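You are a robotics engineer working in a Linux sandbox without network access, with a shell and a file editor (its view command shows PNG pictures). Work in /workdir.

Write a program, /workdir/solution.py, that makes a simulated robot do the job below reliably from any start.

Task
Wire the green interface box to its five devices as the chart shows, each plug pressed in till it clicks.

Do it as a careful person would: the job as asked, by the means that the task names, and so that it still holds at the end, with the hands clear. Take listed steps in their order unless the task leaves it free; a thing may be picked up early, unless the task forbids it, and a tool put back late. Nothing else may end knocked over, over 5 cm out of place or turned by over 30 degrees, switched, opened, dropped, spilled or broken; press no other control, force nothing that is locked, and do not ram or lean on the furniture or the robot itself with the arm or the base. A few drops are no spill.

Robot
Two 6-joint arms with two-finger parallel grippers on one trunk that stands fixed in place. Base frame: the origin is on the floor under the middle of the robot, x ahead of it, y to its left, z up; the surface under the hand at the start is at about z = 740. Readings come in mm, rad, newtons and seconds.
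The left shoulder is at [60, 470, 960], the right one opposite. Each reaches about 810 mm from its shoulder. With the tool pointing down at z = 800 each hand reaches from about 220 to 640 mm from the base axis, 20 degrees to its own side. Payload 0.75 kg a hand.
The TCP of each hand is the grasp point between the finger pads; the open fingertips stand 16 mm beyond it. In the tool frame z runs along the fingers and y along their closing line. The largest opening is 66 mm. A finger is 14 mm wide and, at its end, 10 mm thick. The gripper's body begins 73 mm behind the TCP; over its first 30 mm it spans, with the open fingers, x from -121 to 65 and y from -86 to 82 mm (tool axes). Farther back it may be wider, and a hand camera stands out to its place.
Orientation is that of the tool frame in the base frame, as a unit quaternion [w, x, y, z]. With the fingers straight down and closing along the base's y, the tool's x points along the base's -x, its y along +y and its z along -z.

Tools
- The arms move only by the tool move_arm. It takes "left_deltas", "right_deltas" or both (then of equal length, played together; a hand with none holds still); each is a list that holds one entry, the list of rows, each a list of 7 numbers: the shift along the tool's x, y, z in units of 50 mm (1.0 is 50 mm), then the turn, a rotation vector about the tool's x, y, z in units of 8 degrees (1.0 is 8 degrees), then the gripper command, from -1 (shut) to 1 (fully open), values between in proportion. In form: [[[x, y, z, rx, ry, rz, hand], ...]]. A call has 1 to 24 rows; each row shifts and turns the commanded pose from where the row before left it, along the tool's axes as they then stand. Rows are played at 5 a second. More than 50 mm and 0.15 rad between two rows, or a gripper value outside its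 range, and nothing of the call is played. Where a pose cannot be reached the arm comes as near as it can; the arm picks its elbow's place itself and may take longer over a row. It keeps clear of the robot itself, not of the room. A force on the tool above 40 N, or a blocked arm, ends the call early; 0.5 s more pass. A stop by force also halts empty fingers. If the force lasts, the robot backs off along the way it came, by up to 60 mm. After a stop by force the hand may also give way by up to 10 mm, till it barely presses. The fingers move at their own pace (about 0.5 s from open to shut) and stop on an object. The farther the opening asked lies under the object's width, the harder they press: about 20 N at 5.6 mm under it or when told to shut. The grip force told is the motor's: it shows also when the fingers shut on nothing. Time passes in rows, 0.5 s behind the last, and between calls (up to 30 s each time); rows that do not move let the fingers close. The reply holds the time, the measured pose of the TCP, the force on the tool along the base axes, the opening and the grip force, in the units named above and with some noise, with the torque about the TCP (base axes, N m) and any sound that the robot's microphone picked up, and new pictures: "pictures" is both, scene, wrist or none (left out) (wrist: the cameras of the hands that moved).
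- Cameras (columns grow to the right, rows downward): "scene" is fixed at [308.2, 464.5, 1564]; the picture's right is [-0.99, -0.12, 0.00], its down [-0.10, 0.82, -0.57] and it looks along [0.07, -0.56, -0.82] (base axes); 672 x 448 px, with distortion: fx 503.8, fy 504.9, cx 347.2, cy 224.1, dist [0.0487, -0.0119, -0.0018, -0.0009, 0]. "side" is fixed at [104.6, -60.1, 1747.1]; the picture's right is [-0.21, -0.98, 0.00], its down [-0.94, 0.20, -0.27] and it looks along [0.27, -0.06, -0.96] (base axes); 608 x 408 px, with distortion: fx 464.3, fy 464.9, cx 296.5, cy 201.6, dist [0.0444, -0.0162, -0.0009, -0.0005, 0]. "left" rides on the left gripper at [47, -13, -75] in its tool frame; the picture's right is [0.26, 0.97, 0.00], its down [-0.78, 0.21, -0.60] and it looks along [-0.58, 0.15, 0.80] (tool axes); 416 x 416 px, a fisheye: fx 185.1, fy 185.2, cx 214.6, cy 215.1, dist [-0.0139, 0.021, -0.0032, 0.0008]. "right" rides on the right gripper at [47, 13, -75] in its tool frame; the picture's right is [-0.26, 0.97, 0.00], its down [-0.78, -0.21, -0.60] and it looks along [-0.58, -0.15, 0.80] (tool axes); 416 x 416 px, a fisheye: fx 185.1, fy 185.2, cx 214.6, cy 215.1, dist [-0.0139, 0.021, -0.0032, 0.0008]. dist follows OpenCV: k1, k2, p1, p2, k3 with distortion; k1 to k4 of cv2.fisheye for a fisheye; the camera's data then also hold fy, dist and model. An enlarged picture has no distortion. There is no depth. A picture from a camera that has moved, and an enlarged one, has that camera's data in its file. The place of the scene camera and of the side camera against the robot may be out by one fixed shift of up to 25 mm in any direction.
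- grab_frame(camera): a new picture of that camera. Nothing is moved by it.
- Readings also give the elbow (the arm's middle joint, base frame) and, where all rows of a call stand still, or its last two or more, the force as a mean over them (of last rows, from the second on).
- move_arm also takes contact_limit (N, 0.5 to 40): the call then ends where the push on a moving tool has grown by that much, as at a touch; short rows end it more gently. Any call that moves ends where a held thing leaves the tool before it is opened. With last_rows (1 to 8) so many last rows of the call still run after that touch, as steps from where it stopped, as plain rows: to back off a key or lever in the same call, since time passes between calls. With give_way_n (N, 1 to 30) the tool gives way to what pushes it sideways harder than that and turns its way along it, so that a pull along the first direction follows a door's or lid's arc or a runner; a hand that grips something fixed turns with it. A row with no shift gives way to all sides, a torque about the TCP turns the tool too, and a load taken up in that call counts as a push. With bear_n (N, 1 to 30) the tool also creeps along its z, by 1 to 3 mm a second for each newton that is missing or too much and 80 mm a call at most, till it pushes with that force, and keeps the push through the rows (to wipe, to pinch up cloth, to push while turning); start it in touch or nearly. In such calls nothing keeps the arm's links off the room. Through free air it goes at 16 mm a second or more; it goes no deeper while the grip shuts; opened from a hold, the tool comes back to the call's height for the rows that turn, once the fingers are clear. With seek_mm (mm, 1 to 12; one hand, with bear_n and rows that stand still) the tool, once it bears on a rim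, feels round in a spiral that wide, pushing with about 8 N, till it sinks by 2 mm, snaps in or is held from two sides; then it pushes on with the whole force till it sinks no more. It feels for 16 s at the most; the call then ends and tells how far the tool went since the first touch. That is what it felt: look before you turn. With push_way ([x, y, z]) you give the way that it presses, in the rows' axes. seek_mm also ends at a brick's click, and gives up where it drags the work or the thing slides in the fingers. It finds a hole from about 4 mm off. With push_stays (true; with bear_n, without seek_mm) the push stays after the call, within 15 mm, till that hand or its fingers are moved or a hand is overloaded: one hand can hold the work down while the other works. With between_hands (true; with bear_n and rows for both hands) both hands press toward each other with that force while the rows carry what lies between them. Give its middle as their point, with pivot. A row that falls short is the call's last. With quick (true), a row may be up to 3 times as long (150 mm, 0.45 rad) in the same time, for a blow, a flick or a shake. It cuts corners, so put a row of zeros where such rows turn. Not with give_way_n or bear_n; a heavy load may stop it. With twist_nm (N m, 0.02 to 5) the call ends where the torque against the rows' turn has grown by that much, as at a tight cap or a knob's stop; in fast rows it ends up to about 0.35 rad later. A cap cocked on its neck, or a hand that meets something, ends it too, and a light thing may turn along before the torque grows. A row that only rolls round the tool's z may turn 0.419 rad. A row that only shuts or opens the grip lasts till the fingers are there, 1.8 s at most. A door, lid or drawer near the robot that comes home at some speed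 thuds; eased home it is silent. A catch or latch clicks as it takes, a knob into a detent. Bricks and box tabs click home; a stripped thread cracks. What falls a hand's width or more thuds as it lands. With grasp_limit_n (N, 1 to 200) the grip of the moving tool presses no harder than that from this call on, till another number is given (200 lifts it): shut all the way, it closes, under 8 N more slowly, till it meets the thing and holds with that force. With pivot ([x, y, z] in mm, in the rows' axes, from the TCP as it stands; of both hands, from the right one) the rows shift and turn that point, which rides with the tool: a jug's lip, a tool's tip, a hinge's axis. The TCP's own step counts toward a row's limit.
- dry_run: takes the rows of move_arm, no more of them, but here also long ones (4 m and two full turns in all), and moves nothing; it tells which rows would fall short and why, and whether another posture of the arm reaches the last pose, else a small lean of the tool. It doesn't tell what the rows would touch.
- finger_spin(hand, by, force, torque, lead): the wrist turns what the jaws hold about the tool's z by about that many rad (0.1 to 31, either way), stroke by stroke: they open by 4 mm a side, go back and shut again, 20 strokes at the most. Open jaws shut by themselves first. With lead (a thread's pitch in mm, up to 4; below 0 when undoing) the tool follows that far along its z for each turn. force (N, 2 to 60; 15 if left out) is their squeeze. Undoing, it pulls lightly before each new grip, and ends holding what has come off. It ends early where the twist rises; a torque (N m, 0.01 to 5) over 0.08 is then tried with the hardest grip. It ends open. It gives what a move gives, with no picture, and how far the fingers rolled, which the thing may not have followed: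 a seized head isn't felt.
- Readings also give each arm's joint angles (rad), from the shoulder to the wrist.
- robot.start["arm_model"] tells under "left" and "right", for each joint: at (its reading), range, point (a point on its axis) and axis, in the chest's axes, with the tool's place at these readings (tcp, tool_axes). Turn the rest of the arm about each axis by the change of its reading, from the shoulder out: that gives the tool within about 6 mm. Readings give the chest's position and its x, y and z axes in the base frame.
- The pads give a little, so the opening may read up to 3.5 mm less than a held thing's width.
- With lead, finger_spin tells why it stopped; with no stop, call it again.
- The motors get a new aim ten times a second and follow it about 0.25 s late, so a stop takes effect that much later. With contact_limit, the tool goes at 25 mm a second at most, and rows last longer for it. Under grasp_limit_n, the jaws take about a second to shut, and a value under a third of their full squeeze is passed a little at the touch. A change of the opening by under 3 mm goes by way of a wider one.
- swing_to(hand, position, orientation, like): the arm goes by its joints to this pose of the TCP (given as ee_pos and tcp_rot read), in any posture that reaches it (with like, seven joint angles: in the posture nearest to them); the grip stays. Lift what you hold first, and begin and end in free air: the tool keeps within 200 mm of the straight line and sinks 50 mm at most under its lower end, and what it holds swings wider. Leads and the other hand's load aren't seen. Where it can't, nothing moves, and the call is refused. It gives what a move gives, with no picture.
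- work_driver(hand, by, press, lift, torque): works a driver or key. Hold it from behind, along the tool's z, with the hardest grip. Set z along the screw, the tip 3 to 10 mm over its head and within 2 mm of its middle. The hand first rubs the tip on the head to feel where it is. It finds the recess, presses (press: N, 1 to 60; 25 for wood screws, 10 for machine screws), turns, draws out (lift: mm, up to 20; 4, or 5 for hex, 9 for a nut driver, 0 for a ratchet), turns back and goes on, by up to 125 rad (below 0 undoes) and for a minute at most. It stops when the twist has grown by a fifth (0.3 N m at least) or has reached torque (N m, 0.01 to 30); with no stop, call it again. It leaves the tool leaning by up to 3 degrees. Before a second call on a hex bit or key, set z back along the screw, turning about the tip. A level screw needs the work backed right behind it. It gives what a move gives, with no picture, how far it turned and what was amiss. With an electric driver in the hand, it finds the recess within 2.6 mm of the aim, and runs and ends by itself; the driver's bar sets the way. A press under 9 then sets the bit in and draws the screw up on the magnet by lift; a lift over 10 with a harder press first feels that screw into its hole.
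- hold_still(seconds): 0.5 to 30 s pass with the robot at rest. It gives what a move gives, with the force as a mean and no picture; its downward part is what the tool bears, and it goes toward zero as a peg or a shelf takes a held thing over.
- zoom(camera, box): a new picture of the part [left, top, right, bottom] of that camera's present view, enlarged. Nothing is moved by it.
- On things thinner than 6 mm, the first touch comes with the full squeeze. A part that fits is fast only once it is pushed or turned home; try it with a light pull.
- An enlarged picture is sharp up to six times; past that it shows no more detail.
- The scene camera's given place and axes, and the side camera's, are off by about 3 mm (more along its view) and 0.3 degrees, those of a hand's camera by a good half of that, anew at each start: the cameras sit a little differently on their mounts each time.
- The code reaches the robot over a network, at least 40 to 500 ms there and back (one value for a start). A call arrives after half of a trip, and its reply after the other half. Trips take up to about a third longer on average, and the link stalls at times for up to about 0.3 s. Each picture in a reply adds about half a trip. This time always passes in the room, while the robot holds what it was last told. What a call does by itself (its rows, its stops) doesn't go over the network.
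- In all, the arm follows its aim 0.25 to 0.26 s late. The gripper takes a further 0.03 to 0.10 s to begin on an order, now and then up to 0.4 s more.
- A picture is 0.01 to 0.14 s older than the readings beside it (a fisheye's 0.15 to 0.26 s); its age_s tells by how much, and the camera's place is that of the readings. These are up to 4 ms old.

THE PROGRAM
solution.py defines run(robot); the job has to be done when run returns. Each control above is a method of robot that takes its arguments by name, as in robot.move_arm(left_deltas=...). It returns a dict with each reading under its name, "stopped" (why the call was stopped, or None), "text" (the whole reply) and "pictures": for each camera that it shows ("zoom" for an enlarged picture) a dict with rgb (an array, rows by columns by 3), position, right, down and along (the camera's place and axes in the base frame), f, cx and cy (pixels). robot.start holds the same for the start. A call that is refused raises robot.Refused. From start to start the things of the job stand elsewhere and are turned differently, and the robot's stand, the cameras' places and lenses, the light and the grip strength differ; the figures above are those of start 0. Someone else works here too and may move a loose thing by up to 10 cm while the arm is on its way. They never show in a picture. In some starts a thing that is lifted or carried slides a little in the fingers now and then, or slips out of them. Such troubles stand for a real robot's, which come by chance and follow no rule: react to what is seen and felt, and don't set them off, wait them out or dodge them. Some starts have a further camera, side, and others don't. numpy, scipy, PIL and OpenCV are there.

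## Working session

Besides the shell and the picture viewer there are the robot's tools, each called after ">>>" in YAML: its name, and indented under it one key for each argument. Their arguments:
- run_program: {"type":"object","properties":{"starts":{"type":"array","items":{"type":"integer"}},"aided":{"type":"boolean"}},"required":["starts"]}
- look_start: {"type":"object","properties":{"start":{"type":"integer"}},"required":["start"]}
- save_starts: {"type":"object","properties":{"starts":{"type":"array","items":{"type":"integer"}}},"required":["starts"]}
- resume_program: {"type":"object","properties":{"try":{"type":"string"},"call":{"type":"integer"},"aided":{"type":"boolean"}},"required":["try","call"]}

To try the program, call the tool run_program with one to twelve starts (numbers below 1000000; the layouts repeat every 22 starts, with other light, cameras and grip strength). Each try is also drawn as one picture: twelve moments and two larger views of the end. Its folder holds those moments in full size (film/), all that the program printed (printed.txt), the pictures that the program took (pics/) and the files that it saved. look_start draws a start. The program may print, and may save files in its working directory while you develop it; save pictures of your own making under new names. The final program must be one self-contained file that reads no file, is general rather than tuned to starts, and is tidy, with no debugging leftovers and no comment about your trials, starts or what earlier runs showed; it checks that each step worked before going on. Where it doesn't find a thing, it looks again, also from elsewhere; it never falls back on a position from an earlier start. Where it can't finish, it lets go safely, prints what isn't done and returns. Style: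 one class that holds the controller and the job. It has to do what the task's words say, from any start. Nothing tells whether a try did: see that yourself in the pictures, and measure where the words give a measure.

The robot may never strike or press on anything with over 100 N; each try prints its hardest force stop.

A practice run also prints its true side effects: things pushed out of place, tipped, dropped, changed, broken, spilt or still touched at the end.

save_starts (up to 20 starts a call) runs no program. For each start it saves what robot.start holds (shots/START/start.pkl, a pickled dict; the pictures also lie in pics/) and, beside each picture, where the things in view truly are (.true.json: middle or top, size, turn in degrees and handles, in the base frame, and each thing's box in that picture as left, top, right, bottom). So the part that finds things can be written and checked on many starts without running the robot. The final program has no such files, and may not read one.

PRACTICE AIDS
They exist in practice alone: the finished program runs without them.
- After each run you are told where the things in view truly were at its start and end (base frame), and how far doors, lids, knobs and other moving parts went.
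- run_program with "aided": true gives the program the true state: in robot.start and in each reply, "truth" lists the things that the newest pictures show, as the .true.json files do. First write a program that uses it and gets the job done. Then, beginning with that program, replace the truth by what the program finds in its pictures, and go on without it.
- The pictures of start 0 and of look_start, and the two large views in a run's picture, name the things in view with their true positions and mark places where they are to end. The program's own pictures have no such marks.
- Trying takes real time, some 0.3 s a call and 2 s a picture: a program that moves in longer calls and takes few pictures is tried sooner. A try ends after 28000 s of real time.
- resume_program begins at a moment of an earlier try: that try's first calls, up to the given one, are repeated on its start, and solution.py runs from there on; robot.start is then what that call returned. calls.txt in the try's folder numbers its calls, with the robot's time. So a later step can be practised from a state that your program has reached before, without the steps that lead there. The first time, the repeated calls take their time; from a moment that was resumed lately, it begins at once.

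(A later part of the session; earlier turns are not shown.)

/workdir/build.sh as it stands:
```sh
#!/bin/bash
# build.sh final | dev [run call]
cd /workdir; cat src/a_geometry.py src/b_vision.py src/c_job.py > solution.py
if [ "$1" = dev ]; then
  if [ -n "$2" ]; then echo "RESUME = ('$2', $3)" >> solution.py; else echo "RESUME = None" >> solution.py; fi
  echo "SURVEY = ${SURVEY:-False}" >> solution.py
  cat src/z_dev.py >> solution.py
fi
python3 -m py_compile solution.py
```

```bash
cd /workdir; sed -n 1,420p src/c_job.py
```

```text
# ---------------------------------------------------------------- the controller and the job

class Wiring:
    """Drives the two arms and wires the box. A step that fails raises RuntimeError and is tried again."""

    def __init__(self, robot):
        self.robot = robot
        self.state = robot.start
        self.aim = {hand: self.read_pose(hand) for hand in SIDE}
        self.opening = dict.fromkeys(SIDE, 66.0)
        self.lens = {hand: robot.start['pictures'][hand] for hand in SIDE}
        self.mount = {hand: inv(self.read_pose(hand)) @ camera_pose(self.lens[hand]) for hand in SIDE}
        self.zero = {hand: np.zeros(6) for hand in SIDE}        # true joint angles less their readings
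        self.way = {hand: np.ones(6) for hand in SIDE}          # each joint's last direction
        self.lag = {hand: np.zeros(6) for hand in SIDE}         # and how far it then trailed its command
        self.bias = {hand: [] for hand in SIDE}                 # how far off its hole an entered nose seemed
        self.hand = 'left'      # the hand at work
        self.parked = set()
        self.holds = {}         # hand -> (tip, axis) of the plug in it, in tool axes
        self.latched = False    # whether the plug at work is home
        self.sockets = {}       # name -> place
        self.leads = {}         # colour -> (port, device)
        self.loose = {}         # colour -> [(score, tip, direction)] as last seen
        self.courses = {}       # colour -> points along a lead that lies on the bench
        self.plugged = {}       # socket name -> colour
        self.setbacks = {}      # colour -> failed steps
        self.misses = []        # grasps that failed: (tip, hand, style)
        self.phantoms = []      # where a closer look showed no plug: (colour, tip)
        self.tried = []         # approaches that were used: (socket name, yaw)
        self.front = 0.0        # x up to which the bench is known to reach toward the robot

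    @property
    def held(self):
        return self.holds[self.hand]

    # ------------------------------------------------------------ readings and pictures

    def call(self, control, **arguments):
        try:
            reply = getattr(self.robot, control)(**arguments)
        except self.robot.Refused as refusal:
            raise RuntimeError(f'{control} was refused: {refusal}') from refusal
        if 'left_ee_pos' in reply:
            self.state = reply
        heard = [line for line in reply['text'].splitlines() if 'heard' in line]
        self.latched |= any(sound in line for line in heard for sound in CLICKS)
        return reply

    def read_pose(self, hand):
        w, x, y, z = self.state[f'{hand}_tcp_rot']
        return pose(Rotation.from_quat([x, y, z, w]).as_matrix(), self.state[f'{hand}_ee_pos'])

    def joints(self, hand, read=None):
        """The true joint angles that go with a pose as the robot reads it, by default the present one."""
        read = self.read_pose(hand) if read is None else read
        return posture_near(hand, read, np.delete(self.state[f'{hand}_joint angles'], 2)) + self.zero[hand]

    def command(self, hand):
        return self.joints(hand, self.aim[hand])

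    def tool(self):
        return forward(self.hand, self.joints(self.hand))

    def held_plug(self, tool):
        """The tip and the axis of the held plug, in the base frame, with the tool at a pose."""
        return place(tool, self.held[0]), tool[:3, :3] @ self.held[1]

    def gripping(self):
        return self.opening[self.hand] == 0 and 10 < self.state[f'{self.hand}_gripper_width'] < 17

    def take(self, control, **arguments):
        """A picture from the working hand, with the joint angles at which it was taken."""
        hand = self.hand
        picture, = self.call(control, camera=hand, **arguments)['pictures'].values()
        q = self.joints(hand, camera_pose(picture) @ inv(self.mount[hand]))
        return dict(taken_from(picture, forward(hand, q) @ self.mount[hand]), hand=hand, joints=q)

    def zoom(self, point, radius):
        """An enlarged picture of what lies round a point."""
        view = taken_from(self.lens[self.hand], self.tool() @ self.mount[self.hand])
        half = int(np.clip(view['f'] * radius / norm(point - view['position']), 34, 100))
        size = np.array(view['rgb'].shape[1::-1])
        column, row = np.clip(project(view, point), half, size - 1 - half).astype(int).tolist()
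        return self.take('zoom', box=[column - half, row - half, column + half, row + half])

    # ------------------------------------------------------------ moving

    def reach(self, hand, tools):
        """The postures along a short way, their least leeway, and the wrist's least bend."""
        first = postures(hand, tools[0])[0]
        stages = np.array([posture_near(hand, tool, first) for tool in tools])
        read = stages - self.zero[hand]
        nearest = min(place(forward(hand, q), HAND_OUTLINE)[:, 0].min() for q in read)
        room = min((read - JOINT_LOW).min(), (JOINT_HIGH - read).min(), read[:, 2].min() - 0.4,
                   1.6 - abs(stages - first).max(), (nearest - STAND_FRONT) / 100)
        return stages, room, read[:, 4].min()

    def move(self, hands, control, **arguments):
        self.parked -= set(hands)
        stopped = self.call(control, **arguments)['stopped']
        if stopped:
            self.aim.update({hand: self.read_pose(hand) for hand in hands})
            raise RuntimeError(f'the arm was {stopped}')

    def rows(self, hand, commands):
        """The rows that lead an arm's command through the given postures."""
        rows = []
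        for q in commands:
            goal = forward(hand, q - self.zero[hand])
            step = inv(self.aim[hand]) @ goal
            turn = rotation_vector(step[:3, :3])
            count = int(max(norm(step[:3, 3]) / 45, norm(turn) / 0.14)) + 1
            for i in range(count):
                shift = rotation(turn * i / count).T @ step[:3, 3] / count
                rows.append(np.r_[shift / 50, turn / count / (8 * DEG), self.opening[hand] / 33 - 1].tolist())
            self.aim[hand] = goal
        return rows

    def play(self, paths):
        """Play paths of postures, one for each hand that moves and all of one length, and come to rest."""
        rows = {f'{hand}_deltas': self.rows(hand, [*path, path[-1], path[-1]]) for hand, path in paths.items()}
        for first in range(0, max(map(len, rows.values())), 24):
            self.move(paths, 'move_arm', **{name: [part[first:first + 24]] for name, part in rows.items()})

    def fingers(self, opening):
        self.opening[self.hand] = opening
        self.play({self.hand: [self.command(self.hand)]})

    def note_lag(self, hand, before, want):
        """Note how far the joints that went the way they should trail their command."""
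        q = self.joints(hand)
        moved = (q - before) * want * LEVER > 0.6
        self.way[hand] = np.where(moved, want, self.way[hand])
        self.lag[hand] = np.where(moved, self.command(hand) - q, self.lag[hand])

    def use(self, hand):
        """Make this the working hand. The other one is parked unless it holds a plug."""
        other, = set(SIDE) - {hand}
        if other not in self.holds:
            self.park(other)
        self.hand = hand

    def park(self, hand):
        if hand not in self.parked:
            self.swing(hand, self.view_posture(hand, [270, 440 * SIDE[hand], 1070], 30))
            self.parked.add(hand)

    def snag(self, hand, corners):
        """The risk, from 0 to 2, that a way through some postures catches on the arch of a finished lead."""
        turns, arches = np.linspace(0, np.pi, 30)[:, None], [np.zeros((1, 3))]
        for colour, names in self.leads.items():
            if not self.free_ends(colour):
                a, b = (self.sockets[name] + (TAIL_END - NOSE_END) * UP for name in names)
                arches.append(a + (b - a) * (1 - np.cos(turns)) / 2 + ARCH_HEIGHT * np.sin(turns) * UP)
        gaps = np.array([cdist(place(forward(hand, q), HAND_OUTLINE), np.vstack(arches)).min()
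                         for a, b in zip(corners, corners[1:]) for q in np.linspace(a, b, 15)])
        return ramp(gaps, 55, 0).max() + ramp(gaps, 55, 0).mean()

    def swing(self, hand, end):
        """Go through free air to a posture, by a detour if the direct way runs close to a finished lead."""
        start = self.joints(hand)
        ways = [(self.snag(hand, [start, end]), [end])]
        for share, shift in product((1, 0.6, 0), ([-50, 0, 30], [-100, 0, 60], [0, 0, 100], [-70, 0, 130])):
            via = start + share * (end - start)
            (_, via), room, bend = self.reach(hand, (forward(hand, via), shifted(forward(hand, via), shift)))
            if ways[0][0] > 0.15 and room > 0.03 and bend > 0.12:
                ways.append((0.1 + norm(shift) / 1500 + self.snag(hand, [start, via, end]), [via, end]))
        for q in min(ways, key=cost_of)[1]:
            before, read = self.joints(hand), q - self.zero[hand]
            goal = forward(hand, read)
            x, y, z, w = Rotation.from_matrix(goal[:3, :3]).as_quat().tolist()
            self.move([hand], 'swing_to', hand=hand, position=goal[:3, 3].tolist(), orientation=[w, x, y, z],
                      like=np.insert(read, 2, 0).tolist())
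            self.aim[hand] = goal
            self.call('hold_still', seconds=0.5)
            self.note_lag(hand, before, np.sign(q - before) * (abs(q - before) > 0.04))

    def backed_off(self, hand, q):
        """The posture a little way behind another one, along the fingers."""
        tool = forward(hand, q)
        for back in (80, 40):
            stages, room, bend = self.reach(hand, (tool, shifted(tool, -back * tool[:3, 2])))
            if room > 0.03 and bend > 0.12:
                return stages[-1]
        return q

    def route(self, hand, end):
        """The corners of a plug's way to a posture: well in front of the sockets, tilting in its lead's plane."""
        start = self.command(hand)
        first, last = self.backed_off(hand, start), self.backed_off(hand, end)
        halfway = (first + last) / 2
        lying, upright = sorted((forward(hand, q) for q in (first, last)), key=lambda tool: tool[2, 2])
        turn = (yaw_of(upright) - yaw_of(lying) + np.pi) % (2 * np.pi) - np.pi
        shares = (0.2, 0.45, 0.7) if upright[2, 2] - lying[2, 2] > 0.2 else ()
        turns = [facing(yaw_of(lying) + share * turn, 32 * DEG) for share in shares] + [forward(hand, halfway)[:3, :3]]
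        x, y, z = (lying + upright)[:3, 3] / 2
        ways = [(9, halfway)]
        for (rank, axes), back in product(enumerate(turns), (160, 200, 240)):
            (via,), room, bend = self.reach(hand, [pose(axes, [min(x, self.row_x() - back), y, max(z, BENCH + 150)])])
            if room > 0.1 and bend > 0.3 and abs(via - halfway).max() < 1.7:
                ways.append((0.4 * rank + back / 400 + self.snag(hand, [first, via, last]), via))
        return np.array([start, first, min(ways, key=cost_of)[1], last, end])

    def carry(self, ends):
        """Take the held plugs to their postures, in step if there are two."""
        routes = {hand: self.route(hand, end) for hand, end in ends.items()}
        rows_per_rad = np.maximum(LEVER / 30, 1 / 0.135)
        counts = np.max([abs(np.diff(route, axis=0)) @ rows_per_rad for route in routes.values()], 0).astype(int)
        self.play({hand: np.vstack([np.linspace(a, b, count + 2)[1:] for a, b, count in zip(route, route[1:], counts)])
                   for hand, route in routes.items()})
        for hand, (*_, last, end) in routes.items():
            if abs(self.joints(hand) - end).max() > 0.15:
                self.aim.update({hand: self.read_pose(hand) for hand in ends})
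                raise RuntimeError(f'the {hand} arm has fallen short')
            self.note_lag(hand, last, np.sign(end - last) * (abs(end - last) > 0.04))

    def steer(self, goal, pace=15.0, touching=False):
        """Bring the tool to a pose, leading each joint by what its friction swallows."""
        hand, q, here = self.hand, self.joints(self.hand), self.tool()
        step, lag = posture_near(hand, goal, q) - q, self.command(hand) - q
        reverses = np.sign(step) != self.way[hand]
        want = np.sign(step) * (abs(step) * LEVER > np.where(reverses, 0.6, 0.15))
        needed = self.lag[hand] + reverses * want * DEAD_BAND
        lead = lag + 0.85 * want * np.maximum(want * (needed - lag), 0)
        turn, shift = rotation_vector(here[:3, :3].T @ goal[:3, :3]), goal[:3, 3] - here[:3, 3]
        count = int(max(norm(shift) / pace, norm(turn) / 0.08)) + 1
        path = [q]
        for share in np.arange(1, count + 1) / count:
            stage = pose(here[:3, :3] @ rotation(turn * share), here[:3, 3] + share * shift)
            path.append(posture_near(hand, stage, path[-1]))
        self.play({hand: path[1:] + lead})
        if not touching:
            self.note_lag(hand, q, want)

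    def shift(self, shift, pace, touching=False):
        self.steer(shifted(self.tool(), shift), pace, touching)

    def sink(self, goal, way, start):
        """From `start` short of a pose, go along `way` till something is touched. Gives how far short that is."""
        def short():
            return (goal - self.tool())[:3, 3] @ way

        def push():
            return (forward(self.hand, self.command(self.hand)) - self.tool())[:3, 3] @ way

        self.steer(shifted(goal, -start * way), pace=4, touching=True)
        free = push()
        for _ in range(12):
            before = short()
            self.steer(shifted(goal, (2.5 - before) * way), pace=3, touching=True)
            borne = self.state[f'{self.hand}_contact_force'][2] > TOUCH_FORCE
            if short() < -3 or (borne and push() > free + 2.5 and before - short() < 1.2):
                break
        self.relax()
        return short()

    def exert(self, force):
        """Add a force to what the working hand presses with."""
        hand = self.hand
        self.play({hand: [self.command(hand) + jacobian(hand, self.joints(hand)).T @ force / STIFFNESS]})

    def relax(self):
        """Take back whatever the arm presses with."""
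        hand = self.hand
        self.play({hand: [self.joints(hand) + self.lag[hand] - 0.5 * self.way[hand] * DEAD_BAND]})

    def view_posture(self, hand, eye, ahead):
        """The posture with the camera at `eye` and the bench `ahead` of it clear of the fingers."""
        axes = facing(0, np.arctan2(eye[2] - BENCH - 30, ahead) + 3 * DEG) @ about_z(15 * DEG * SIDE[hand])
        return postures(hand, pose(axes, eye - axes @ self.mount[hand][:3, 3]))[0]

    # ------------------------------------------------------------ looking about

    def stand_over(self, x, y, ahead):
        self.use('left' if y > 0 else 'right')
        self.swing(self.hand, self.view_posture(self.hand, [x, y, 1035], ahead))

    def look(self, x, y, ahead):
        self.stand_over(x, y, ahead)
        return self.take('grab_frame')

    @staticmethod
    def sockets_in(picture):
        return find_sockets(picture, np.array([530, picture['position'][1], BENCH + 55]), (120, 330))

    @staticmethod
    def plugs_in(picture, colours):
        return find_plugs(picture, colours, np.array([370, picture['position'][1], BENCH + BODY_RADIUS]), (210, 300))

    def calibrate(self, pictures):
        """Find the joints' zero errors that make all pictures agree on where things lie."""
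        marks = []
        for picture in pictures:
            marks.append({name: point for name, (_, point) in self.sockets_in(picture).items()})
            for colour, plugs in self.plugs_in(picture, list(TINT)).items():
                marks[-1].update({(colour, direction[1] > 0): tip - GRIP_AT * direction
                                  for score, tip, direction in plugs[::-1] if score > 0.55})

        def cameras(x):
            zero = dict(zip(SIDE, x.reshape(2, 6) * ZERO_ERROR))
            return [forward(p['hand'], p['joints'] + zero[p['hand']]) @ self.mount[p['hand']] for p in pictures]

        def misfit(x):
            spots = {}
            for picture, camera, seen in zip(pictures, cameras(x), marks):
                change = camera @ inv(camera_pose(picture))
                for name, point in seen.items():
                    spots.setdefault(name, []).append(onto_level(camera[:3, 3], place(change, point), point[2])[:2])
            misses = [x]
            for name, group in spots.items():
                weight = (1.2 if name in PORTS else 2.4) / np.sqrt(len(group))
                for a, b in combinations(group, 2):
                    misses.append(weight * np.sqrt(2 * np.log1p(norm(a - b) ** 2 / 150)) * unit(a - b))
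            return np.concatenate(misses)

        x = least_squares(misfit, np.zeros(12)).x
        self.zero = dict(zip(SIDE, x.reshape(2, 6) * ZERO_ERROR))
        return [taken_from(picture, camera) for picture, camera in zip(pictures, cameras(x))]

    def survey(self, nudge):
        """Look over the bench with both hands, from places `nudge` off the usual, and note sockets and plugs."""
        self.zero, self.sockets, self.loose = {hand: np.zeros(6) for hand in SIDE}, {}, {}
        views = ((350, 60, 190), (370, 270, 170), (310, 290, 40), (300, 110, 60))
        pictures = self.calibrate([self.look(x + nudge, (y + nudge) * side, ahead)
                                   for side in (1, -1) for x, y, ahead in views])
        for picture in pictures:
            self.note_plugs(picture, list(TINT))
        self.front = min([plug[1][0] for plugs in self.loose.values() for plug in plugs] + [330])
        merits, more = {}, [(400, 380), (330, 170), (330, -170), (400, -400), (410, -80)]
        while pictures or (more and len(self.sockets) < len(SOCKET_HEIGHT)):
            picture = pictures.pop() if pictures else self.look(*more.pop(), 150)
            found = self.sockets_in(picture)
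            for name, (score, point) in found.items():
                middle = found['port 3'][1] if name in PORTS else point
                merit = (0.5 if name in PORTS else min(score, 0.5)) - norm(middle - picture['position']) / 1000
                if merit > merits.get(name, -9):
                    merits[name], self.sockets[name] = merit, point
        if missing := [name for name in SOCKET_HEIGHT if name not in self.sockets]:
            raise RuntimeError(f'no socket is found for {", ".join(missing)}')

    def study_chart(self):
        middle = self.sockets['port 3']
        for (back, ahead), aside in product(((200, 750), (130, 500), (260, 1200)), (-40, 110, -190)):
            picture = self.look(middle[0] - back, middle[1] + aside, ahead)
            rows = read_chart(picture, middle + [190, 0, 80])
            if rows:
                self.leads = {colour: (port, device) for port, (colour, device) in zip(PORTS, rows)}
                self.setbacks = dict.fromkeys(self.leads, 0)
                return
        raise RuntimeError('the chart cannot be read')

    def free_ends(self, colour):
        return [name for name in self.leads[colour] if name not in self.plugged]

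    def row_x(self):
        return np.median([point[0] for point in self.sockets.values()])

    def note_plugs(self, picture, colours, least=0.45):
        """Update the loose plugs from a picture of the bench."""
        eye = picture['position']
        for colour, plugs in self.plugs_in(picture, colours).items():
            seated = [self.sockets[name] + 25 * UP for name in self.plugged if self.plugged[name] == colour]
            doubted = [tip for other, tip in self.phantoms if other == colour]
            fresh = []
            for score, tip, direction in plugs:
                sight = tip - 30 * direction - eye
                if score > least and all(angle_between(sight, point - eye) > 5 * DEG for point in seated):
                    doubt = norm(tip - eye) / 2000 + any(norm(tip - other) < 25 for other in doubted)
                    fresh.append((score - doubt, tip, direction))
            merged = []
            for plug in sorted(fresh + self.loose.get(colour, []), key=lambda plug: -plug[0]):
                if all(norm(plug[1] - other[1]) > 80 for other in merged):
                    merged.append(plug)
            self.loose[colour] = merged[:2 - len(seated)]

    def search(self, colours):
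        """Look over the bench for the loose plugs, from more places if need be, and trace the leads between them."""
        self.loose = {colour: [] for colour in colours}
        pictures, middle = [], self.sockets['port 3'][1] + 30
        for (least, back, ahead), aside in product(((0.45, 235, 40), (0.3, 160, 70)), (260, -260, 90, -90, 420, -420)):
            missing = [colour for colour, plugs in self.loose.items()
                       if sum(score > 0 for score, _, _ in plugs) < len(self.free_ends(colour))]
            if len(pictures) >= 2 and not missing:
                break
            pictures.append(self.look(self.row_x() - back, np.clip(middle + aside, -450, 450), ahead))
            self.note_plugs(pictures[-1], colours if least > 0.4 else missing, least)
        self.courses = {}
        for colour, plugs in self.loose.items():
            if len(plugs) == 2:
                ends = [tip - 28 * direction for _, tip, direction in plugs]
                self.courses[colour] = trace_lead(pictures, colour, *ends, 160)[0]

    def outline_of(self, colour):
        """Points along a lead and its plugs, as far as they are known to lie on the bench."""
        plugs = [tip - np.outer(np.arange(0, TAIL_END, 2), direction) for _, tip, direction in self.loose[colour]]
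        return np.vstack([self.courses.get(colour, np.zeros((0, 3))), *plugs])

    def hidden_length(self, colour):
        """How much of a lead lies under others, from a close look at each place where it meets one."""
        course = self.courses[colour]
        others = np.vstack([self.outline_of(other) for other in self.loose if other != colour] + [np.zeros((1, 3))])
        gaps, hidden = gaps_to(course, others), 0
        while gaps.min() < 7:
            middle = gaps.argmin()
            first, last = max(middle - 35, 0), min(middle + 35, len(course) - 1)
            self.stand_over(max(course[middle, 0] - 50, 290), course[middle, 1], 50)
            _, shown = trace_lead([self.zoom(course[middle], 75)], colour, course[first], course[last], 30)
            hidden += 1.5 * ramp(shown[5:-5], 0.6, 0.2).sum()
            gaps[max(middle - 28, 0):middle + 28] = 99
        return hidden

    def crowding(self, colour, point):
        """How much other leads are in the way of fingers that take a plug at a point."""
        others = [self.outline_of(other) for other in self.loose if other != colour and self.loose[other]]
        return sum(ramp(gaps_to(point[None], outline)[0], 35, 20) for outline in others)

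    # ------------------------------------------------------------ planning

    def clearance(self, tool):
        """The least gap between the gripper's body and the bench or the things on it."""
```

```bash
cd /workdir; sed -n 420,946p src/c_job.py
```

```text
        """The least gap between the gripper's body and the bench or the things on it."""
        posts = []
        for name, point in self.sockets.items():
            posts.append((point[0] - 11, point[1], 44, point[2]) if name in PORTS else (*point[:2], 28, point[2]))
            if name == 'warning lamp':
                posts.append((point[0] + 40, point[1], 22, point[2] + 50))
            if name in self.plugged:
                posts.append((*point[:2], 8, point[2] + 90))
        posts, points = np.array(posts), place(tool, HAND_OUTLINE)
        beside = norm(points[:, None, :2] - posts[:, :2], axis=2) - posts[:, 2]
        return min(np.maximum(beside, points[:, None, 2] - posts[:, 3]).min(), points[:, 2].min() - BENCH)

    @staticmethod
    def grasp_pose(tip, direction, tilt, lean=0.0, skew=0.0):
        """The fingers astride a lying plug, slanted toward its tip, their ends level with its underside.

        lean tips the hand to one side; skew turns it against the plug, which swings round and slides
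        forward a little as the fingers shut.
        """
        yaw = np.arctan2(direction[1], direction[0]) + skew
        axes = rotation(lean * heading(yaw)) @ facing(yaw + np.pi, np.pi / 2 + tilt)
        return pose(axes, tip - (GRIP_AT - 9 * skew ** 2) * direction - PAD_REACH * axes[:, 2])

    def grasps(self, hand, tip, direction, tilts):
        """Ways to take a plug that have not failed there, best first: (cost, style, posture above it)."""
        out, missed = [], [style for where, who, style in self.misses if who == hand and norm(where - tip) < 25]
        for angles in product(tilts, (0, 8, -8), (0, 17, -17, 34, -34, 50, -50)):
            tilt, lean, skew = style = tuple(np.array(angles) * DEG)
            tool = self.grasp_pose(tip, direction, *style)
            stages, room, bend = self.reach(hand, (tool, shifted(tool, 40 * UP), shifted(tool, -110 * tool[:3, 2])))
            gap, failures = self.clearance(tool), sum(abs(tilt - other[0]) < 7 * DEG for other in missed)
            if room > 0.03 and bend > 0.12 and gap > 4 and failures < 3:
                cost = (4 * abs(lean) + 3 * abs(tilt - 27 * DEG) + 2 * abs(skew) + 2 * skew ** 2 + 2 * ramp(gap, 20, 0)
                        + ramp(room, 0.2, 0) + ramp(bend, 0.4, 0.1) + 2 * missed.count(style))
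                out.append((cost, style, stages[-1]))
        return sorted(out, key=cost_of)

    @staticmethod
    def over_socket(point, normal, yaw, held, height):
        """The tool's pose with the held plug's tip `height` over a socket and its axis in line."""
        tip, axis = held
        axes = facing(yaw, tilt_of(held))
        axes = align(axes @ axis, -normal) @ axes
        return pose(axes, point + height * normal - axes @ tip)

    def approaches(self, hand, name, held, margin):
        """Ways to come at a socket that leave room for the other hand, best first: (cost, yaw, posture before it).

        margin: 1 while the hold is only expected, 0 once it is measured.
        """
        out, point = [], self.sockets[name]
        for yaw in np.arange(-40, 25, 8 if margin else 4) * DEG * SIDE[hand]:
            tool = self.over_socket(point, UP, yaw, held, -NOSE_END)
            stages, room, bend = self.reach(hand, (tool, shifted(tool, 45 * UP), shifted(tool, -70 * tool[:3, 2]),
                                                   shifted(tool, 62 * UP - 28 * heading(yaw))))
            gap = self.clearance(tool)
            if room > 0.04 + 0.06 * margin and bend > 0.15 + 0.05 * margin and gap > 4 * margin - 4:
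                cost = (2 * yaw ** 2 + 2.4 * ramp(gap, 20, -4) + 1.2 * ramp(room, 0.4, 0.04) + 2 * ramp(bend, 0.55, 0.2)
                        + 2 * sum(name == tried and abs(yaw - other) < 10 * DEG for tried, other in self.tried))
                out.append((cost, yaw, stages[-1]))
        return sorted(out, key=cost_of)

    @staticmethod
    def carry_cost(hand, start, end):
        """A long turn twists the lead."""
        path = [forward(hand, q)[:3, :3] for q in np.linspace(start, end, 5)]
        return 0.8 * sum(norm(rotation_vector(a.T @ b)) for a, b in zip(path, path[1:])) + 0.1 * abs(end - start).sum()

    def plan(self, hands, tip, direction, name):
        """The best way to take a plug straight to a socket: (cost, hand, grasp). No way costs 15."""
        options = [(15, None, None)]
        for hand in hands:
            approaches = self.approaches(hand, name, usual_hold(27 * DEG), margin=1)[:4]
            for grasp in self.grasps(hand, tip, direction, TILTS_TO_PLUG)[:3] if approaches else ():
                options += [(grasp[0] + approach[0] + self.carry_cost(hand, grasp[-1], approach[-1]), hand, grasp)
                            for approach in approaches]
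        return min(options, key=cost_of)

    def plan_move(self, hands, plug, spots):
        """The best way to take a plug only to lay it at one of some spots: (cost, hand, grasp)."""
        options = [(99, None, None)]
        for hand, tilt in product(hands, TILTS_TO_MOVE):
            for grasp in self.grasps(hand, *plug[1:], [tilt])[:1]:
                onward = self.resting_place(hand, grasp[-1], usual_hold(tilt * DEG), spots)[0]
                options.append((grasp[0] + onward, hand, grasp))
        return min(options, key=cost_of)

    def plan_both(self, colour, helped=False):
        """A plug for each hand, the harder one first, if that can be done: [(hand, plug, grasp, socket name)].

        helped: a hand that cannot reach its socket is to keep its end from straying while the other one plugs in.
        """
        plugs = sorted(self.loose[colour], key=lambda plug: -plug[1][1])
        names = sorted(self.free_ends(colour), key=lambda name: -self.sockets[name][1])
        tasks, extents = [], []
        for hand, plug, name, other in zip(SIDE, plugs, names, names[::-1]):
            grasp = self.plan([hand], *plug[1:], name)[2]
            if helped and not grasp and len(plugs) == 2:
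                grasp, name = self.plan_move([hand], plug, self.resting_spots(colour, hand, other))[2], None
            if grasp:
                tasks.append((hand, plug, grasp, name))
                extents.append(place(self.grasp_pose(*plug[1:], *grasp[1]), HAND_OUTLINE)[:, 1])
        if len(tasks) < 2 or not any(name for *_, name in tasks) or extents[0].min() - extents[1].max() < 50:
            return []
        return sorted(tasks, key=lambda task: -task[2][0])

    def plan_stretch(self, colour):
        """A move of one end that lays a lead out so that each hand can take its plug."""
        options = [(25, None)]
        for plug, other in permutations(self.loose[colour], 2):
            cost, hand, grasp = self.plan_move(SIDE, plug, self.stretching_spots(colour, other))
            options.append((cost, (hand, plug, grasp, None)))
        return [task for _, task in [min(options, key=cost_of)] if task]

    def choose_end(self, colour):
        """Which of a lead's plugs goes into which socket next, so that the other one is drawn along, not pushed."""
        options, ends, plugs = [], self.free_ends(colour), self.loose[colour]
        for plug, name in product(plugs, ends):
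            total = self.plan(SIDE, *plug[1:], name)[0] + norm(plug[1] - self.sockets[name]) / 150
            for other, last in zip([p for p in plugs if p is not plug], [n for n in ends if n != name]):
                away = flat(other[1] - self.sockets[name])
                drawn, pushed = max(norm(away) - 440, 0), max(440 - norm(away), 0)
                tip, direction = other[1] + (pushed - drawn) * unit(away), unit(unit(away) + 0.3 * other[2])
                total += (0.5 * self.plan(SIDE, tip, direction, last)[0] + norm(other[1] - self.sockets[last]) / 150
                          + drawn / 100 + pushed / 20)
            options.append((total, plug, name))
        return min(options, key=cost_of)[1:]

    def plan_one(self, colour):
        """One plug for one hand. With no socket named, it is only to be laid at a better place."""
        plug, name = self.choose_end(colour)
        _, hand, grasp = self.plan(SIDE, *plug[1:], name)
        if not hand:
            (_, hand, grasp), name = self.plan_move(SIDE, plug, self.resting_spots(colour, None)), None
        if not hand:
            raise RuntimeError(f'no hand can take the {colour} plug')
        return [(hand, plug, grasp, name)]

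    def spots_round(self, colour, anchor, near, far):
        """Places on the bench between two distances from a point: (cost, distance, tip, direction) of a plug there."""
        for x, y in product(np.arange(max(self.front, 260), self.row_x() - 120, 30), range(-450, 451, 30)):
            spot = np.array([x, y, BENCH + BODY_RADIUS])
            away = flat(spot - anchor)
            if near < norm(away) < far:
                yield 3 * self.crowding(colour, spot), norm(away), spot + GRIP_AT * unit(away), unit(away)

    def stretching_spots(self, colour, other):
        """Places for a plug, by how easy both ends are to take after the move: (cost, tip, direction)."""
        def ease(hand, tip, direction):
            grasps = self.grasps(hand, tip, direction, TILTS_TO_PLUG)
            return (grasps[0][0] if grasps else 25) + 2 * (1 - direction[1] * SIDE[hand])

        spots, (_, other_tip, other_direction) = [], other
        for cost, distance, tip, direction in self.spots_round(colour, other_tip, LEAD_SPAN - 60, LEAD_SPAN + 130):
            drawn = max(distance - LEAD_SPAN, 0)
            ends = (tip, direction), (other_tip + drawn * direction, unit(other_direction - drawn / 40 * direction))
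            cost += abs(distance - LEAD_SPAN) / 50
            spots.append((cost + sum(map(ease, SIDE, *zip(*sorted(ends, key=lambda end: -end[0][1])))), tip, direction))
        return spots

    def resting_spots(self, colour, hand, bound=None):
        """Places for a hand's plug, by how well the work goes on from there: (cost, tip, direction).

        bound: the socket to which the other hand is about to take the other end.
        """
        free = [name for name in self.free_ends(colour) if name != bound]
        anchors = [self.sockets[name] for name in self.leads[colour] if name not in free]
        anchors += [self.read_pose(other)[:3, 3] for other in self.holds if other != hand]
        if not anchors and hand and self.loose[colour]:
            return self.stretching_spots(colour, self.loose[colour][0])
        anchor = anchors[0] if anchors else self.sockets[free[0]]
        return [(cost + abs(distance - ARCH_SPAN) / 25 + min(self.plan(SIDE, tip, direction, name)[0] for name in free),
                 tip, direction)
                for cost, distance, tip, direction in self.spots_round(colour, anchor, ARCH_SPAN - 70, ARCH_SPAN + 70)]

    def resting_place(self, hand, start, held, spots):
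        """The best of some spots for a hand to lay its plug at: (cost, posture above it, pose)."""
        options = [(99, None, None)]
        for cost, tip, direction in spots:
            axes = self.grasp_pose(tip, direction, np.clip(tilt_of(held), -0.55, 0.55))[:3, :3]
            tool = pose(axes, tip - axes @ held[0])
            stages, room, bend = self.reach(hand, (tool, shifted(tool, -70 * axes[:, 2]), shifted(tool, 40 * UP)))
            if room > 0.03 and bend > 0.12 and self.clearance(tool) > 4:
                cost += norm(tip - forward(hand, start)[:3, 3]) / 200 + ramp(room, 0.2, 0)
                options.append((cost + self.carry_cost(hand, start, stages[-1]), stages[-1], tool))
        return min(options, key=cost_of)

    # ------------------------------------------------------------ taking a plug and laying it down

    def measure_lying(self, colour, tip, direction, spread):
        tip, direction, quality = fit_plug(self.zoom(tip - 24 * direction, 40), colour, tip, direction, spread)
        if quality < 0.25:
            raise RuntimeError(f'the {colour} plug is not seen clearly')
        return tip, direction

    def pick(self, hand, colour, plug, grasp):
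        (_, tip, direction), (_, style, above) = plug, grasp
        self.use(hand)
        self.misses.append((tip, hand, style))
        self.swing(hand, above)
        near = find_plugs(self.take('grab_frame'), [colour], tip - GRIP_AT * direction, (80, 80), 1.2)[colour]
        near = [other for other in near if other[0] > 0.25 and norm(other[1] - tip) < 40 and other[2] @ direction > 0.9]
        if not near:
            self.phantoms.append((colour, tip))
            raise RuntimeError(f'the {colour} plug is no longer where it was seen')
        tip, direction = self.measure_lying(colour, *near[0][1:], (2.5, 10, 5, 4))
        self.misses.pop()
        grasps = self.grasps(hand, tip, direction, TILTS_TO_PLUG if style[0] > 20 * DEG else [style[0] / DEG])
        self.misses.append((tip, hand, grasps[0][1] if grasps else style))
        if not grasps:
            raise RuntimeError(f'the {hand} hand cannot take the {colour} plug')
        if grasps[0][1] != style:
            _, style, above = grasps[0]
            self.swing(hand, above)
        self.opening[hand] = 24 + 0.6 * abs(style[2]) / DEG
        for back in (55, 20):
            goal = self.grasp_pose(tip, direction, *style)
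            self.steer(shifted(goal, -back * goal[:3, 2]))
            tip, direction = self.measure_lying(colour, tip, direction, (2, 4, 3, 2))
        goal = self.grasp_pose(tip, direction, *style)
        short = self.sink(goal, goal[:3, 2], 12)
        if short > 12.5:
            raise RuntimeError(f'something bars the way to the {colour} plug')
        if style[2]:
            self.fingers(21)
            self.sink(goal, goal[:3, 2], short - 1)
        tool, turned = self.tool(), about_z(style[2]) @ direction
        self.fingers(0)
        if not 12 < self.state[f'{hand}_gripper_width'] < 16:
            raise RuntimeError(f'the fingers do not have the {colour} plug by its body')
        self.holds[hand] = (place(inv(tool), tip + GRIP_AT * (turned - direction)) * [1, 0, 1],
                            unit(tool[:3, :3].T @ turned * [1, 0, 1]))
        self.shift(40 * UP, pace=10)
        self.inspect(colour)
        self.misses.pop()

    def inspect(self, colour):
        middle = place(self.tool(), self.held[0] - 20 * self.held[1])
        self.measure_held(self.zoom(middle, 34), colour, (2.5, 3, 5, 2))

    def measure_held(self, picture, colour, spread, visible=None):
        """Measure the plug in the fingers, searching wider if it has slid."""
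        if not self.gripping():
            raise RuntimeError(f'the {colour} plug is not in the fingers')
        tool, fits = forward(self.hand, picture['joints']), []
        for trial in (spread, (5, 4, 10, 2.5)):
            fits.append(fit_plug(picture, colour, *self.held_plug(tool), trial, visible))
            if fits[-1][2] > 0.45:
                break
        tip, axis, quality = max(fits, key=lambda fit: fit[2])
        if quality < 0.25:
            raise RuntimeError(f'the {colour} plug is not seen in the fingers')
        self.holds[self.hand] = place(inv(tool), tip), tool[:3, :3].T @ axis

    def lay_down(self, colour):
        """Lay the held plug on the bench: straight down if it is level and just above it, else at a good place."""
        tool = self.tool()
        tip, direction = self.held_plug(tool)
        if tip[2] < BENCH + 70 and direction[2] > -0.5:
            tool = shifted(tool, (BENCH + BODY_RADIUS - (tip - GRIP_AT * direction)[2]) * UP)
        else:
            spots = self.resting_spots(colour, self.hand)
            _, above, tool = self.resting_place(self.hand, self.joints(self.hand), self.held, spots)
            if above is None:
                raise RuntimeError(f'there is no place to lay the {colour} plug')
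            self.carry({self.hand: above})
        self.steer(shifted(tool, 25 * UP))
        self.sink(shifted(tool, -3 * UP), -UP, 15)
        self.loose[colour].append((0, *self.held_plug(tool)))
        self.let_go()

    def let_go(self):
        """Open the working hand, draw it back and park it, from farther off if it finds no way."""
        self.holds.pop(self.hand, None)
        self.fingers(max(self.opening[self.hand], 27))
        back = -self.tool()[:3, 2]
        if self.tool()[2, 3] < BENCH + 170:
            self.shift(30 * back, pace=8)
            self.shift(80 * back + 30 * UP, pace=20)
        try:
            self.park(self.hand)
        except RuntimeError:
            self.shift(70 * back + 50 * UP, pace=20)
            self.park(self.hand)

    # ------------------------------------------------------------ plugging it in

    def check_hold(self, hand):
        tip, axis = held = self.holds[hand]
        if not (14 * DEG < tilt_of(held) < 50 * DEG and 23 < (tip - PAD_REACH * UP) @ axis < 45):
            raise RuntimeError(f'the plug sits badly in the {hand} hand')

    def bring(self, colour, targets):
        """Carry each hand's plug to just in front of its socket, or over a resting place if it has none.

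        Gives the headings of the hands that stand at sockets.
        """
        yaws, ends = {}, {}
        for hand, name in targets.items():
            if name:
                self.check_hold(hand)
                ways = [(cost + self.carry_cost(hand, self.joints(hand), end), yaw, end)
                        for cost, yaw, end in self.approaches(hand, name, self.holds[hand], margin=0)]
                _, yaws[hand], ends[hand] = min(ways + [(99, 0, None)], key=cost_of)
                self.tried.append((name, yaws[hand]))
            else:
                spots = self.resting_spots(colour, hand, bound=next(filter(None, targets.values()), None))
                _, ends[hand], _ = self.resting_place(hand, self.joints(hand), self.holds[hand], spots)
            if ends[hand] is None:
                raise RuntimeError(f'the {hand} hand cannot take the {colour} plug on as it holds it')
        self.carry(ends)
        return yaws

    def locate(self, name):
        """The socket's place and axis as the working hand sees them."""
        row = {other: self.sockets[other] for other in (PORTS if name in PORTS else [name])}
        for shift in ((0, 0, 0), (-10, 15, 25), (0, -30, 15)):
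            if any(shift):
                self.shift(np.array(shift), pace=10)
            for spot in find_socket_again(self.take('grab_frame'), name, row, self.plugged):
                point, normal, quality = fit_ring(self.zoom(spot, 28), spot, UP, (3, 10, 1.5, 1.5))
                if quality > 0.36:
                    return point, normal
        raise RuntimeError(f'{name} is not seen clearly')

    def gauge(self, colour, point, normal, slack=1.0):
        """Measure plug and socket in one picture. Gives the socket's place and axis."""
        top, bottom = place(self.tool(), self.held[0] - 45 * self.held[1]), point - 10 * normal
        picture = self.zoom((top + bottom) / 2, 0.5 * norm(top - bottom) + 2)
        self.measure_held(picture, colour, (1.5, 1.5, 2.5, 1), lambda points: (points - point) @ normal > 0.5)
        tip, axis = self.held_plug(forward(self.hand, picture['joints']))
        found, turned, quality = fit_ring(picture, point, normal, (slack, 1.5 * slack, 1.0, 1.0),
                                          lambda points: ~behind_plug(points, picture['position'], tip, axis))
        return (found, unit(turned + normal)) if quality > 0.25 else (point, normal)

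    def tip_offset(self, point, normal, back=0.0):
        """The held plug, `back` from its tip, against the socket: (offset from its axis, height)."""
        offset = place(self.tool(), self.held[0] - back * self.held[1]) - point
        bias = np.sum(self.bias[self.hand], 0) / (len(self.bias[self.hand]) + 0.3)
        return across(offset, normal) - bias, offset @ normal

    def insert(self, hand, colour, name, yaw):
        """Plug in what a hand holds, and let go. A plug that is home is never pulled at."""
        self.use(hand)
        self.latched = False
        try:
            self.guide(colour, name, yaw)
        except RuntimeError:
            if not self.latched:
                raise
        self.plugged[name] = colour
        del self.holds[hand]
        self.relax()
        self.let_go()

    def guide(self, colour, name, yaw):
        """Lead the plug into its socket by sight. If it lands on the rim, try a little to either side."""
        point, normal = self.locate(name)
        self.steer(self.over_socket(point, normal, yaw, self.held, 27))
        point, normal = self.gauge(colour, point, normal, 2.5)
        for ahead in (0, 1.2, -1.2, 0, 2.2, -2.2):
            self.check_hold(self.hand)
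            self.steer(self.over_socket(point, normal, yaw, self.held, 12), pace=8)
            point, normal = self.lower(colour, *self.gauge(colour, point, normal, 1.5), ahead * heading(yaw))
            self.press(colour, point, normal, ahead * heading(yaw))
            if self.latched:
                return
            self.relax()
            self.shift((16 - self.tip_offset(point, normal)[1]) * normal, pace=6)
            point, normal = self.gauge(colour, point, normal, 1.5)
        raise RuntimeError(f'the {colour} plug does not go into {name}')

    def lower(self, colour, point, normal, trial):
        """Bring the nose down to the mouth of the hole, centring it step by step."""
        for step in range(6):
            offset, height = self.tip_offset(point, normal)
            miss = norm(offset - trial)
            if height < 1.8 or (height < 6 and miss < 0.7 + 0.15 * step):
                break
            self.shift(trial - offset - max(0.6 * (height - 3), 0.7) * normal, pace=3)
            point, normal = self.gauge(colour, point, normal)
        offset, height = self.tip_offset(point, normal)
        self.shift(trial - offset - (height + 2) * normal, pace=2, touching=True)
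        return point, normal

    def press(self, colour, point, normal, trial):
        """Press along the socket's axis, a few newtons at a time, till the plug clicks or is seen to miss.

        Should the click go unheard, the plug counts as home if the full push has taken its whole nose in.
        """
        travel = jacobian(self.hand, self.joints(self.hand))
        compliance = travel @ (travel / STIFFNESS).T
        for step in range(14):
            offset, _ = self.tip_offset(point, normal, min(11 * step, GRIP_AT))
            self.exert(-2.2 * normal - 0.7 * np.linalg.solve(compliance, offset - trial))
            if step in (2, 4, 13) or self.latched:
                point, normal = self.gauge(colour, point, normal)
                offset, height = self.tip_offset(point, normal)
                if self.latched:
                    seeming = across(place(self.tool(), self.held[0]) - point, normal)
                    self.bias[self.hand] += [0.8 * seeming] if norm(seeming) < 4.5 else []
                    return
                if height < -1.2:
                    trial = offset
                elif step == 4 or height > 0.2:
                    return
        self.latched = height < -HOME_DEPTH

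    # ------------------------------------------------------------ the job

    def connect(self, colour):
        """Take a lead's free plugs, both at once where that can be done, and put them into their sockets."""
        if not self.loose[colour]:
            raise RuntimeError(f'no {colour} plug is in sight')
        patient = self.setbacks[colour] < 6
        tasks = self.plan_both(colour, helped=patient) or patient and self.plan_stretch(colour) or self.plan_one(colour)
        for hand, plug, grasp, _ in tasks:
            self.pick(hand, colour, plug, grasp)
            self.loose[colour] = [other for other in self.loose[colour] if other is not plug]
        targets = {hand: name for hand, _, _, name in tasks}
        self.setbacks[colour] += not any(targets.values())
        for hand, yaw in self.bring(colour, targets).items():
            try:
                self.insert(hand, colour, targets[hand], yaw)
            except RuntimeError:
                self.setbacks[colour] += 1
                self.withdraw()

    def withdraw(self):
        """Get the working hand away from a socket."""
        self.relax()
        if self.hand in self.holds and self.gripping():
            self.shift(max(BENCH + 140 - self.tool()[2, 3], 0) * UP, pace=10)
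        else:
            self.let_go()

    def free_hands(self, colour=None):
        """Lay down what the hands still hold of a lead, and park them."""
        for hand in sorted(set(SIDE) - self.parked, key=lambda hand: hand in self.holds):
            self.hand = hand
            for attempt in range(3):
                with suppress(RuntimeError):
                    self.relax()
                    if hand in self.holds and self.gripping() and attempt < 2:
                        self.lay_down(colour)
                    else:
                        self.let_go()
                    break

    def next_lead(self, colours):
        """A lead that is half plugged, else one that lies on top, near the sockets. One that gives trouble waits."""
        self.search(colours)
        ranks = {}
        for colour, plugs in self.loose.items():
            free = len(self.free_ends(colour))
            ranks[colour] = 0.3 * self.setbacks[colour] + 2 * (free - len(plugs)) + free
            for _, tip, direction in plugs:
                crowded = min(self.crowding(colour, tip - GRIP_AT * direction), 1)
                ranks[colour] += (0.4 * crowded - tip[0] / 1000) / len(plugs)
            if colour in self.courses:
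                ranks[colour] += 1.8 * ramp(self.hidden_length(colour), 0.5, 3) + 0.6 * (not self.plan_both(colour))
        return min(ranks, key=ranks.get)

    def stands_in(self, name):
        """Whether a socket's plug is seen standing in it from where the working hand is."""
        point = self.sockets[name]
        *_, quality = fit_plug(self.zoom(point + 15 * UP, 45), self.plugged[name], point - 10 * UP, -UP,
                               (6, 8, 1.5, 1.5), lambda points: points[:, 2] > point[2] + 0.5)
        return quality > 0.35

    def check_plugs(self):
        """Look at every plug that was put in, and forget those that are no longer there."""
        for names in (['gas valve', 'wire sensor', 'flow switch'], PORTS, ['crash sensor', 'warning lamp']):
            middle = np.mean([self.sockets[name] for name in names], 0)
            unseen = [name for name in names if name in self.plugged]
            for back, aside in ((190, 0), (150, 70), (150, -70)):
                if unseen:
                    self.stand_over(middle[0] - back, middle[1] + aside, back + 140)
                    unseen = [name for name in unseen if not self.stands_in(name)]
            for name in unseen:
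                del self.plugged[name]

    def prepare(self):
        """Find the sockets and read the chart, starting afresh from other places if that fails."""
        for nudge in (0, 25, -15):
            try:
                self.survey(nudge)
                self.study_chart()
                return
            except RuntimeError as trouble:
                print(f'Looking again: {trouble}')
        raise RuntimeError('the sockets or the chart cannot be made out')

    def unfinished(self):
        return [colour for colour in self.leads if self.free_ends(colour) and self.setbacks[colour] < 10]

    def wire(self):
        for _ in range(3):
            while colours := self.unfinished():
                colour = colours[0]
                try:
                    colour = self.next_lead(colours)
                    self.connect(colour)
                except RuntimeError:
                    self.setbacks[colour] += 1
                self.free_hands(colour)
            self.check_plugs()
            if not self.unfinished():
                return

    def work(self):
        """Do the job, leave the hands clear, and tell what is not done."""
        try:
            self.prepare()
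            self.wire()
        except RuntimeError as trouble:
            print(f'Giving up: {trouble}')
        self.free_hands()
        if not self.leads:
            print('Not done: no lead is plugged in')
        for colour in self.leads:
            for name in self.free_ends(colour):
                print(f'Not done: the {colour} lead is not plugged into {name}')


def run(robot):
    Wiring(robot).work()
```

```bash
cd /workdir; ls dev; cat dev/inject.py; cat dev/t16.py; cat dev/s.py; ls runs | tail -40
```

```text
__pycache__
arch.py
base.py
c1.py
c2.py
c3.py
c4.py
c5.py
ch.py
det.py
dry.py
ed.py
fit.py
fit2.py
inject.py
last.py
lay.py
lay2.py
mont.py
pics.py
reach.py
s.py
show.sh
slide.py
sol.py
t1.py
t10.py
t11.py
t12.py
t13.py
t14.py
t15.py
t16.py
t17.py
t18.py
t19.py
t2.py
t20.py
t21.py
t3.py
t4.py
t5.py
t6.py
t7.py
t8.py
t9.py
tr.py
tri.py
v.py
_Dev = Dev
class Dev(_Dev):
    def __init__(self, robot):
        super().__init__(robot)
        self.rng = np.random.default_rng(int(robot.start['pictures']['left']['rgb'].astype(int).sum()))
        self.carries = self.guides = 0; self.in_carry = False
        self.drop_carry = set(self.rng.choice([1, 2, 3, 4], 2, replace=False).tolist()); self.drop_guide = int(self.rng.integers(5, 11))
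    def drop(self, hand, why):
        say('NOTE drop', why, hand, forward(hand, self.joints(hand))[:3, 3])
        keep = self.hand; self.hand = hand
        self.fingers(22); self.fingers(0); self.hand = keep
        self.aim.update({h: self.read_pose(h) for h in SIDE if h not in self.parked})
        raise RuntimeError('injected drop')
    def carry(self, ends):
        self.carries += 1; self.in_carry = self.carries in self.drop_carry
        try: super().carry(ends)
        finally: self.in_carry = False
    def play(self, paths):
        if self.in_carry:
            self.in_carry = False; n = len(next(iter(paths.values()))); k = int(self.rng.integers(2, n + 1))
            super().play({h: p[:k] for h, p in paths.items()})
            self.drop(list(paths)[int(self.rng.integers(len(paths)))], f'carry {k}/{n}')
        super().play(paths)
    def lower(self, *a):
        self.guides += 1
        if self.guides == self.drop_guide: self.drop(self.hand, 'guide')
        return super().lower(*a)
import sys,pickle,numpy as np
src=''.join(open(f'/workdir/src/{f}.py').read() for f in ('a_geometry','b_vision','c_job')); G={}; exec(src,G); globals().update(G)
st=pickle.load(open('/workdir/runs/028_start116/state_31.pkl','rb'))
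w=Wiring.__new__(Wiring); w.__dict__.update(st); w.zero={h:np.zeros(6) for h in SIDE}
base={'gas valve':(544,343),'wire sensor':(544,255),'flow switch':(544,168),'crash sensor':(544,-255),'warning lamp':(534,-365),**{p:(554,58-44*i) for i,p in enumerate(PORTS)}}
for dx in (-100,-50,0,50):
  for dy in (-150,-100,0,100,150):
    w.sockets={n:np.array([x+dx,y+dy,BENCH+SOCKET_HEIGHT[n]],float) for n,(x,y) in base.items()}
    w.plugged={}
    o=[]
    for n in ['gas valve','wire sensor','flow switch']+PORTS+['crash sensor','warning lamp']:
        w.plugged={m:'red' for m in base if m!=n}
        o.append(n[0]+n[-1]+':'+(''.join(h[0] for h in SIDE if w.approaches(h,n,usual_hold(27*DEG),1)) or '--'+''.join(h[0] for h in SIDE if w.approaches(h,n,usual_hold(27*DEG),0))))
    bad=[]
    def chk(tag,x,y,ahead):
        h='left' if y>0 else 'right'; q=w.view_posture(h,[x,y,1035],ahead)
        eye=(forward(h,q)@w.mount[h])[:3,3]; near=place(forward(h,q),HAND_OUTLINE)[:,0].min()
        if norm(eye-[x,y,1035])>2 or (q<JOINT_LOW).any() or (q>JOINT_HIGH).any() or near<STAND_FRONT: bad.append(f'{tag}({x:.0f},{y:.0f})')
    m=w.sockets['port 3']
    chk('chart',m[0]-200,m[1]-40,750); chk('chart',m[0]-200,m[1]+110,750)
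    for a in (260,-260,90,-90,420,-420): chk('search',w.row_x()-235,np.clip(m[1]+30+a,-450,450),40)
    for names in (['gas valve', 'wire sensor', 'flow switch'], PORTS, ['crash sensor', 'warning lamp']):
        mm=np.mean([w.sockets[n] for n in names],0); chk('check',mm[0]-190,mm[1],330)
    print(dx,dy,' '.join(o),bad)
import sys,glob,re
for d in sorted(sum((glob.glob(f'/workdir/runs/{a}*') for a in sys.argv[1:]),[])):
    print('==',d.split('/')[-1]); line=''; g=None; pre=None
    for l in open(d+'/dev.txt'):
        t=re.sub(r' +',' ',l.strip()).split(' ',2)
        if len(t)<2: continue
        k=t[1]; rest=t[2] if len(t)>2 else ''
        if k=='CONNECT':
            if line: print(line)
            line=f'{t[0]}'+(' check' if 'check' in rest else '')
        elif k in('LEAD','HIDDEN'): line+=' '+rest
        elif k=='PICK':
            m=re.match(r'(\w+) \w+ \[(.*?)\] (\S+) cost',rest); line+=f' {m[1][0]}({",".join(str(round(float(v))) for v in m[2].split())},{m[3]})'
        elif k=='STYLE': line+=rest.replace('t27','').replace('l0','').replace('s0','')
        elif k=='PICKED':
            m=re.match(r'\[(.*?)\] (\S+) w (\S+)',rest); v=[round(float(x)) for x in m[1].split()]; line+=f' h{v[0]},{v[2]},{round(float(m[2]))}'+(f' w{m[3]}' if not 13.0<float(m[3])<14.4 else '')
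        elif k=='INSERT': n=rest.split(' ',2)[2]; line+=' >'+(n[0]+n[-1] if n[0]=='p' else n.split()[0])
        elif k=='PRESSED': line+='+' if rest=='True' else 'x'
        elif k=='SETBACK': line+=' !'+rest.replace('the ','').replace('plug ','')[:60]
        elif k=='LAY': line+=' LAY'
        elif k in('CRASH','NOTE'): line+=' '+k+' '+(rest[:80] if k=='NOTE' else '')
    print(line)
026_start97
026_start98
027_start97
027_start98
028_start110
028_start111
028_start112
028_start113
028_start114
028_start115
028_start116
028_start119
028_start120
028_start121
028_start128
028_start131
029_start185227
029_start248143
029_start381079
029_start390288
029_start538924
029_start63815
029_start693346
029_start786206
029_start920091
029_start957701
029_start962095
029_start96776
030_start110
030_start111
030_start113
030_start114
030_start116
030_start119
030_start121
030_start128
030_start82
030_start83
030_start85
030_start86
```

```bash
cd /workdir; ./build.sh final; cmp solution.py out/final_v7.py && echo identical; grep -n "Dev\|say(\|open(\|pickle" solution.py; tail -5 solution.py
```

```text
identical
                print(f'Not done: the {colour} lead is not plugged into {name}')


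def run(robot):
    Wiring(robot).work()
```

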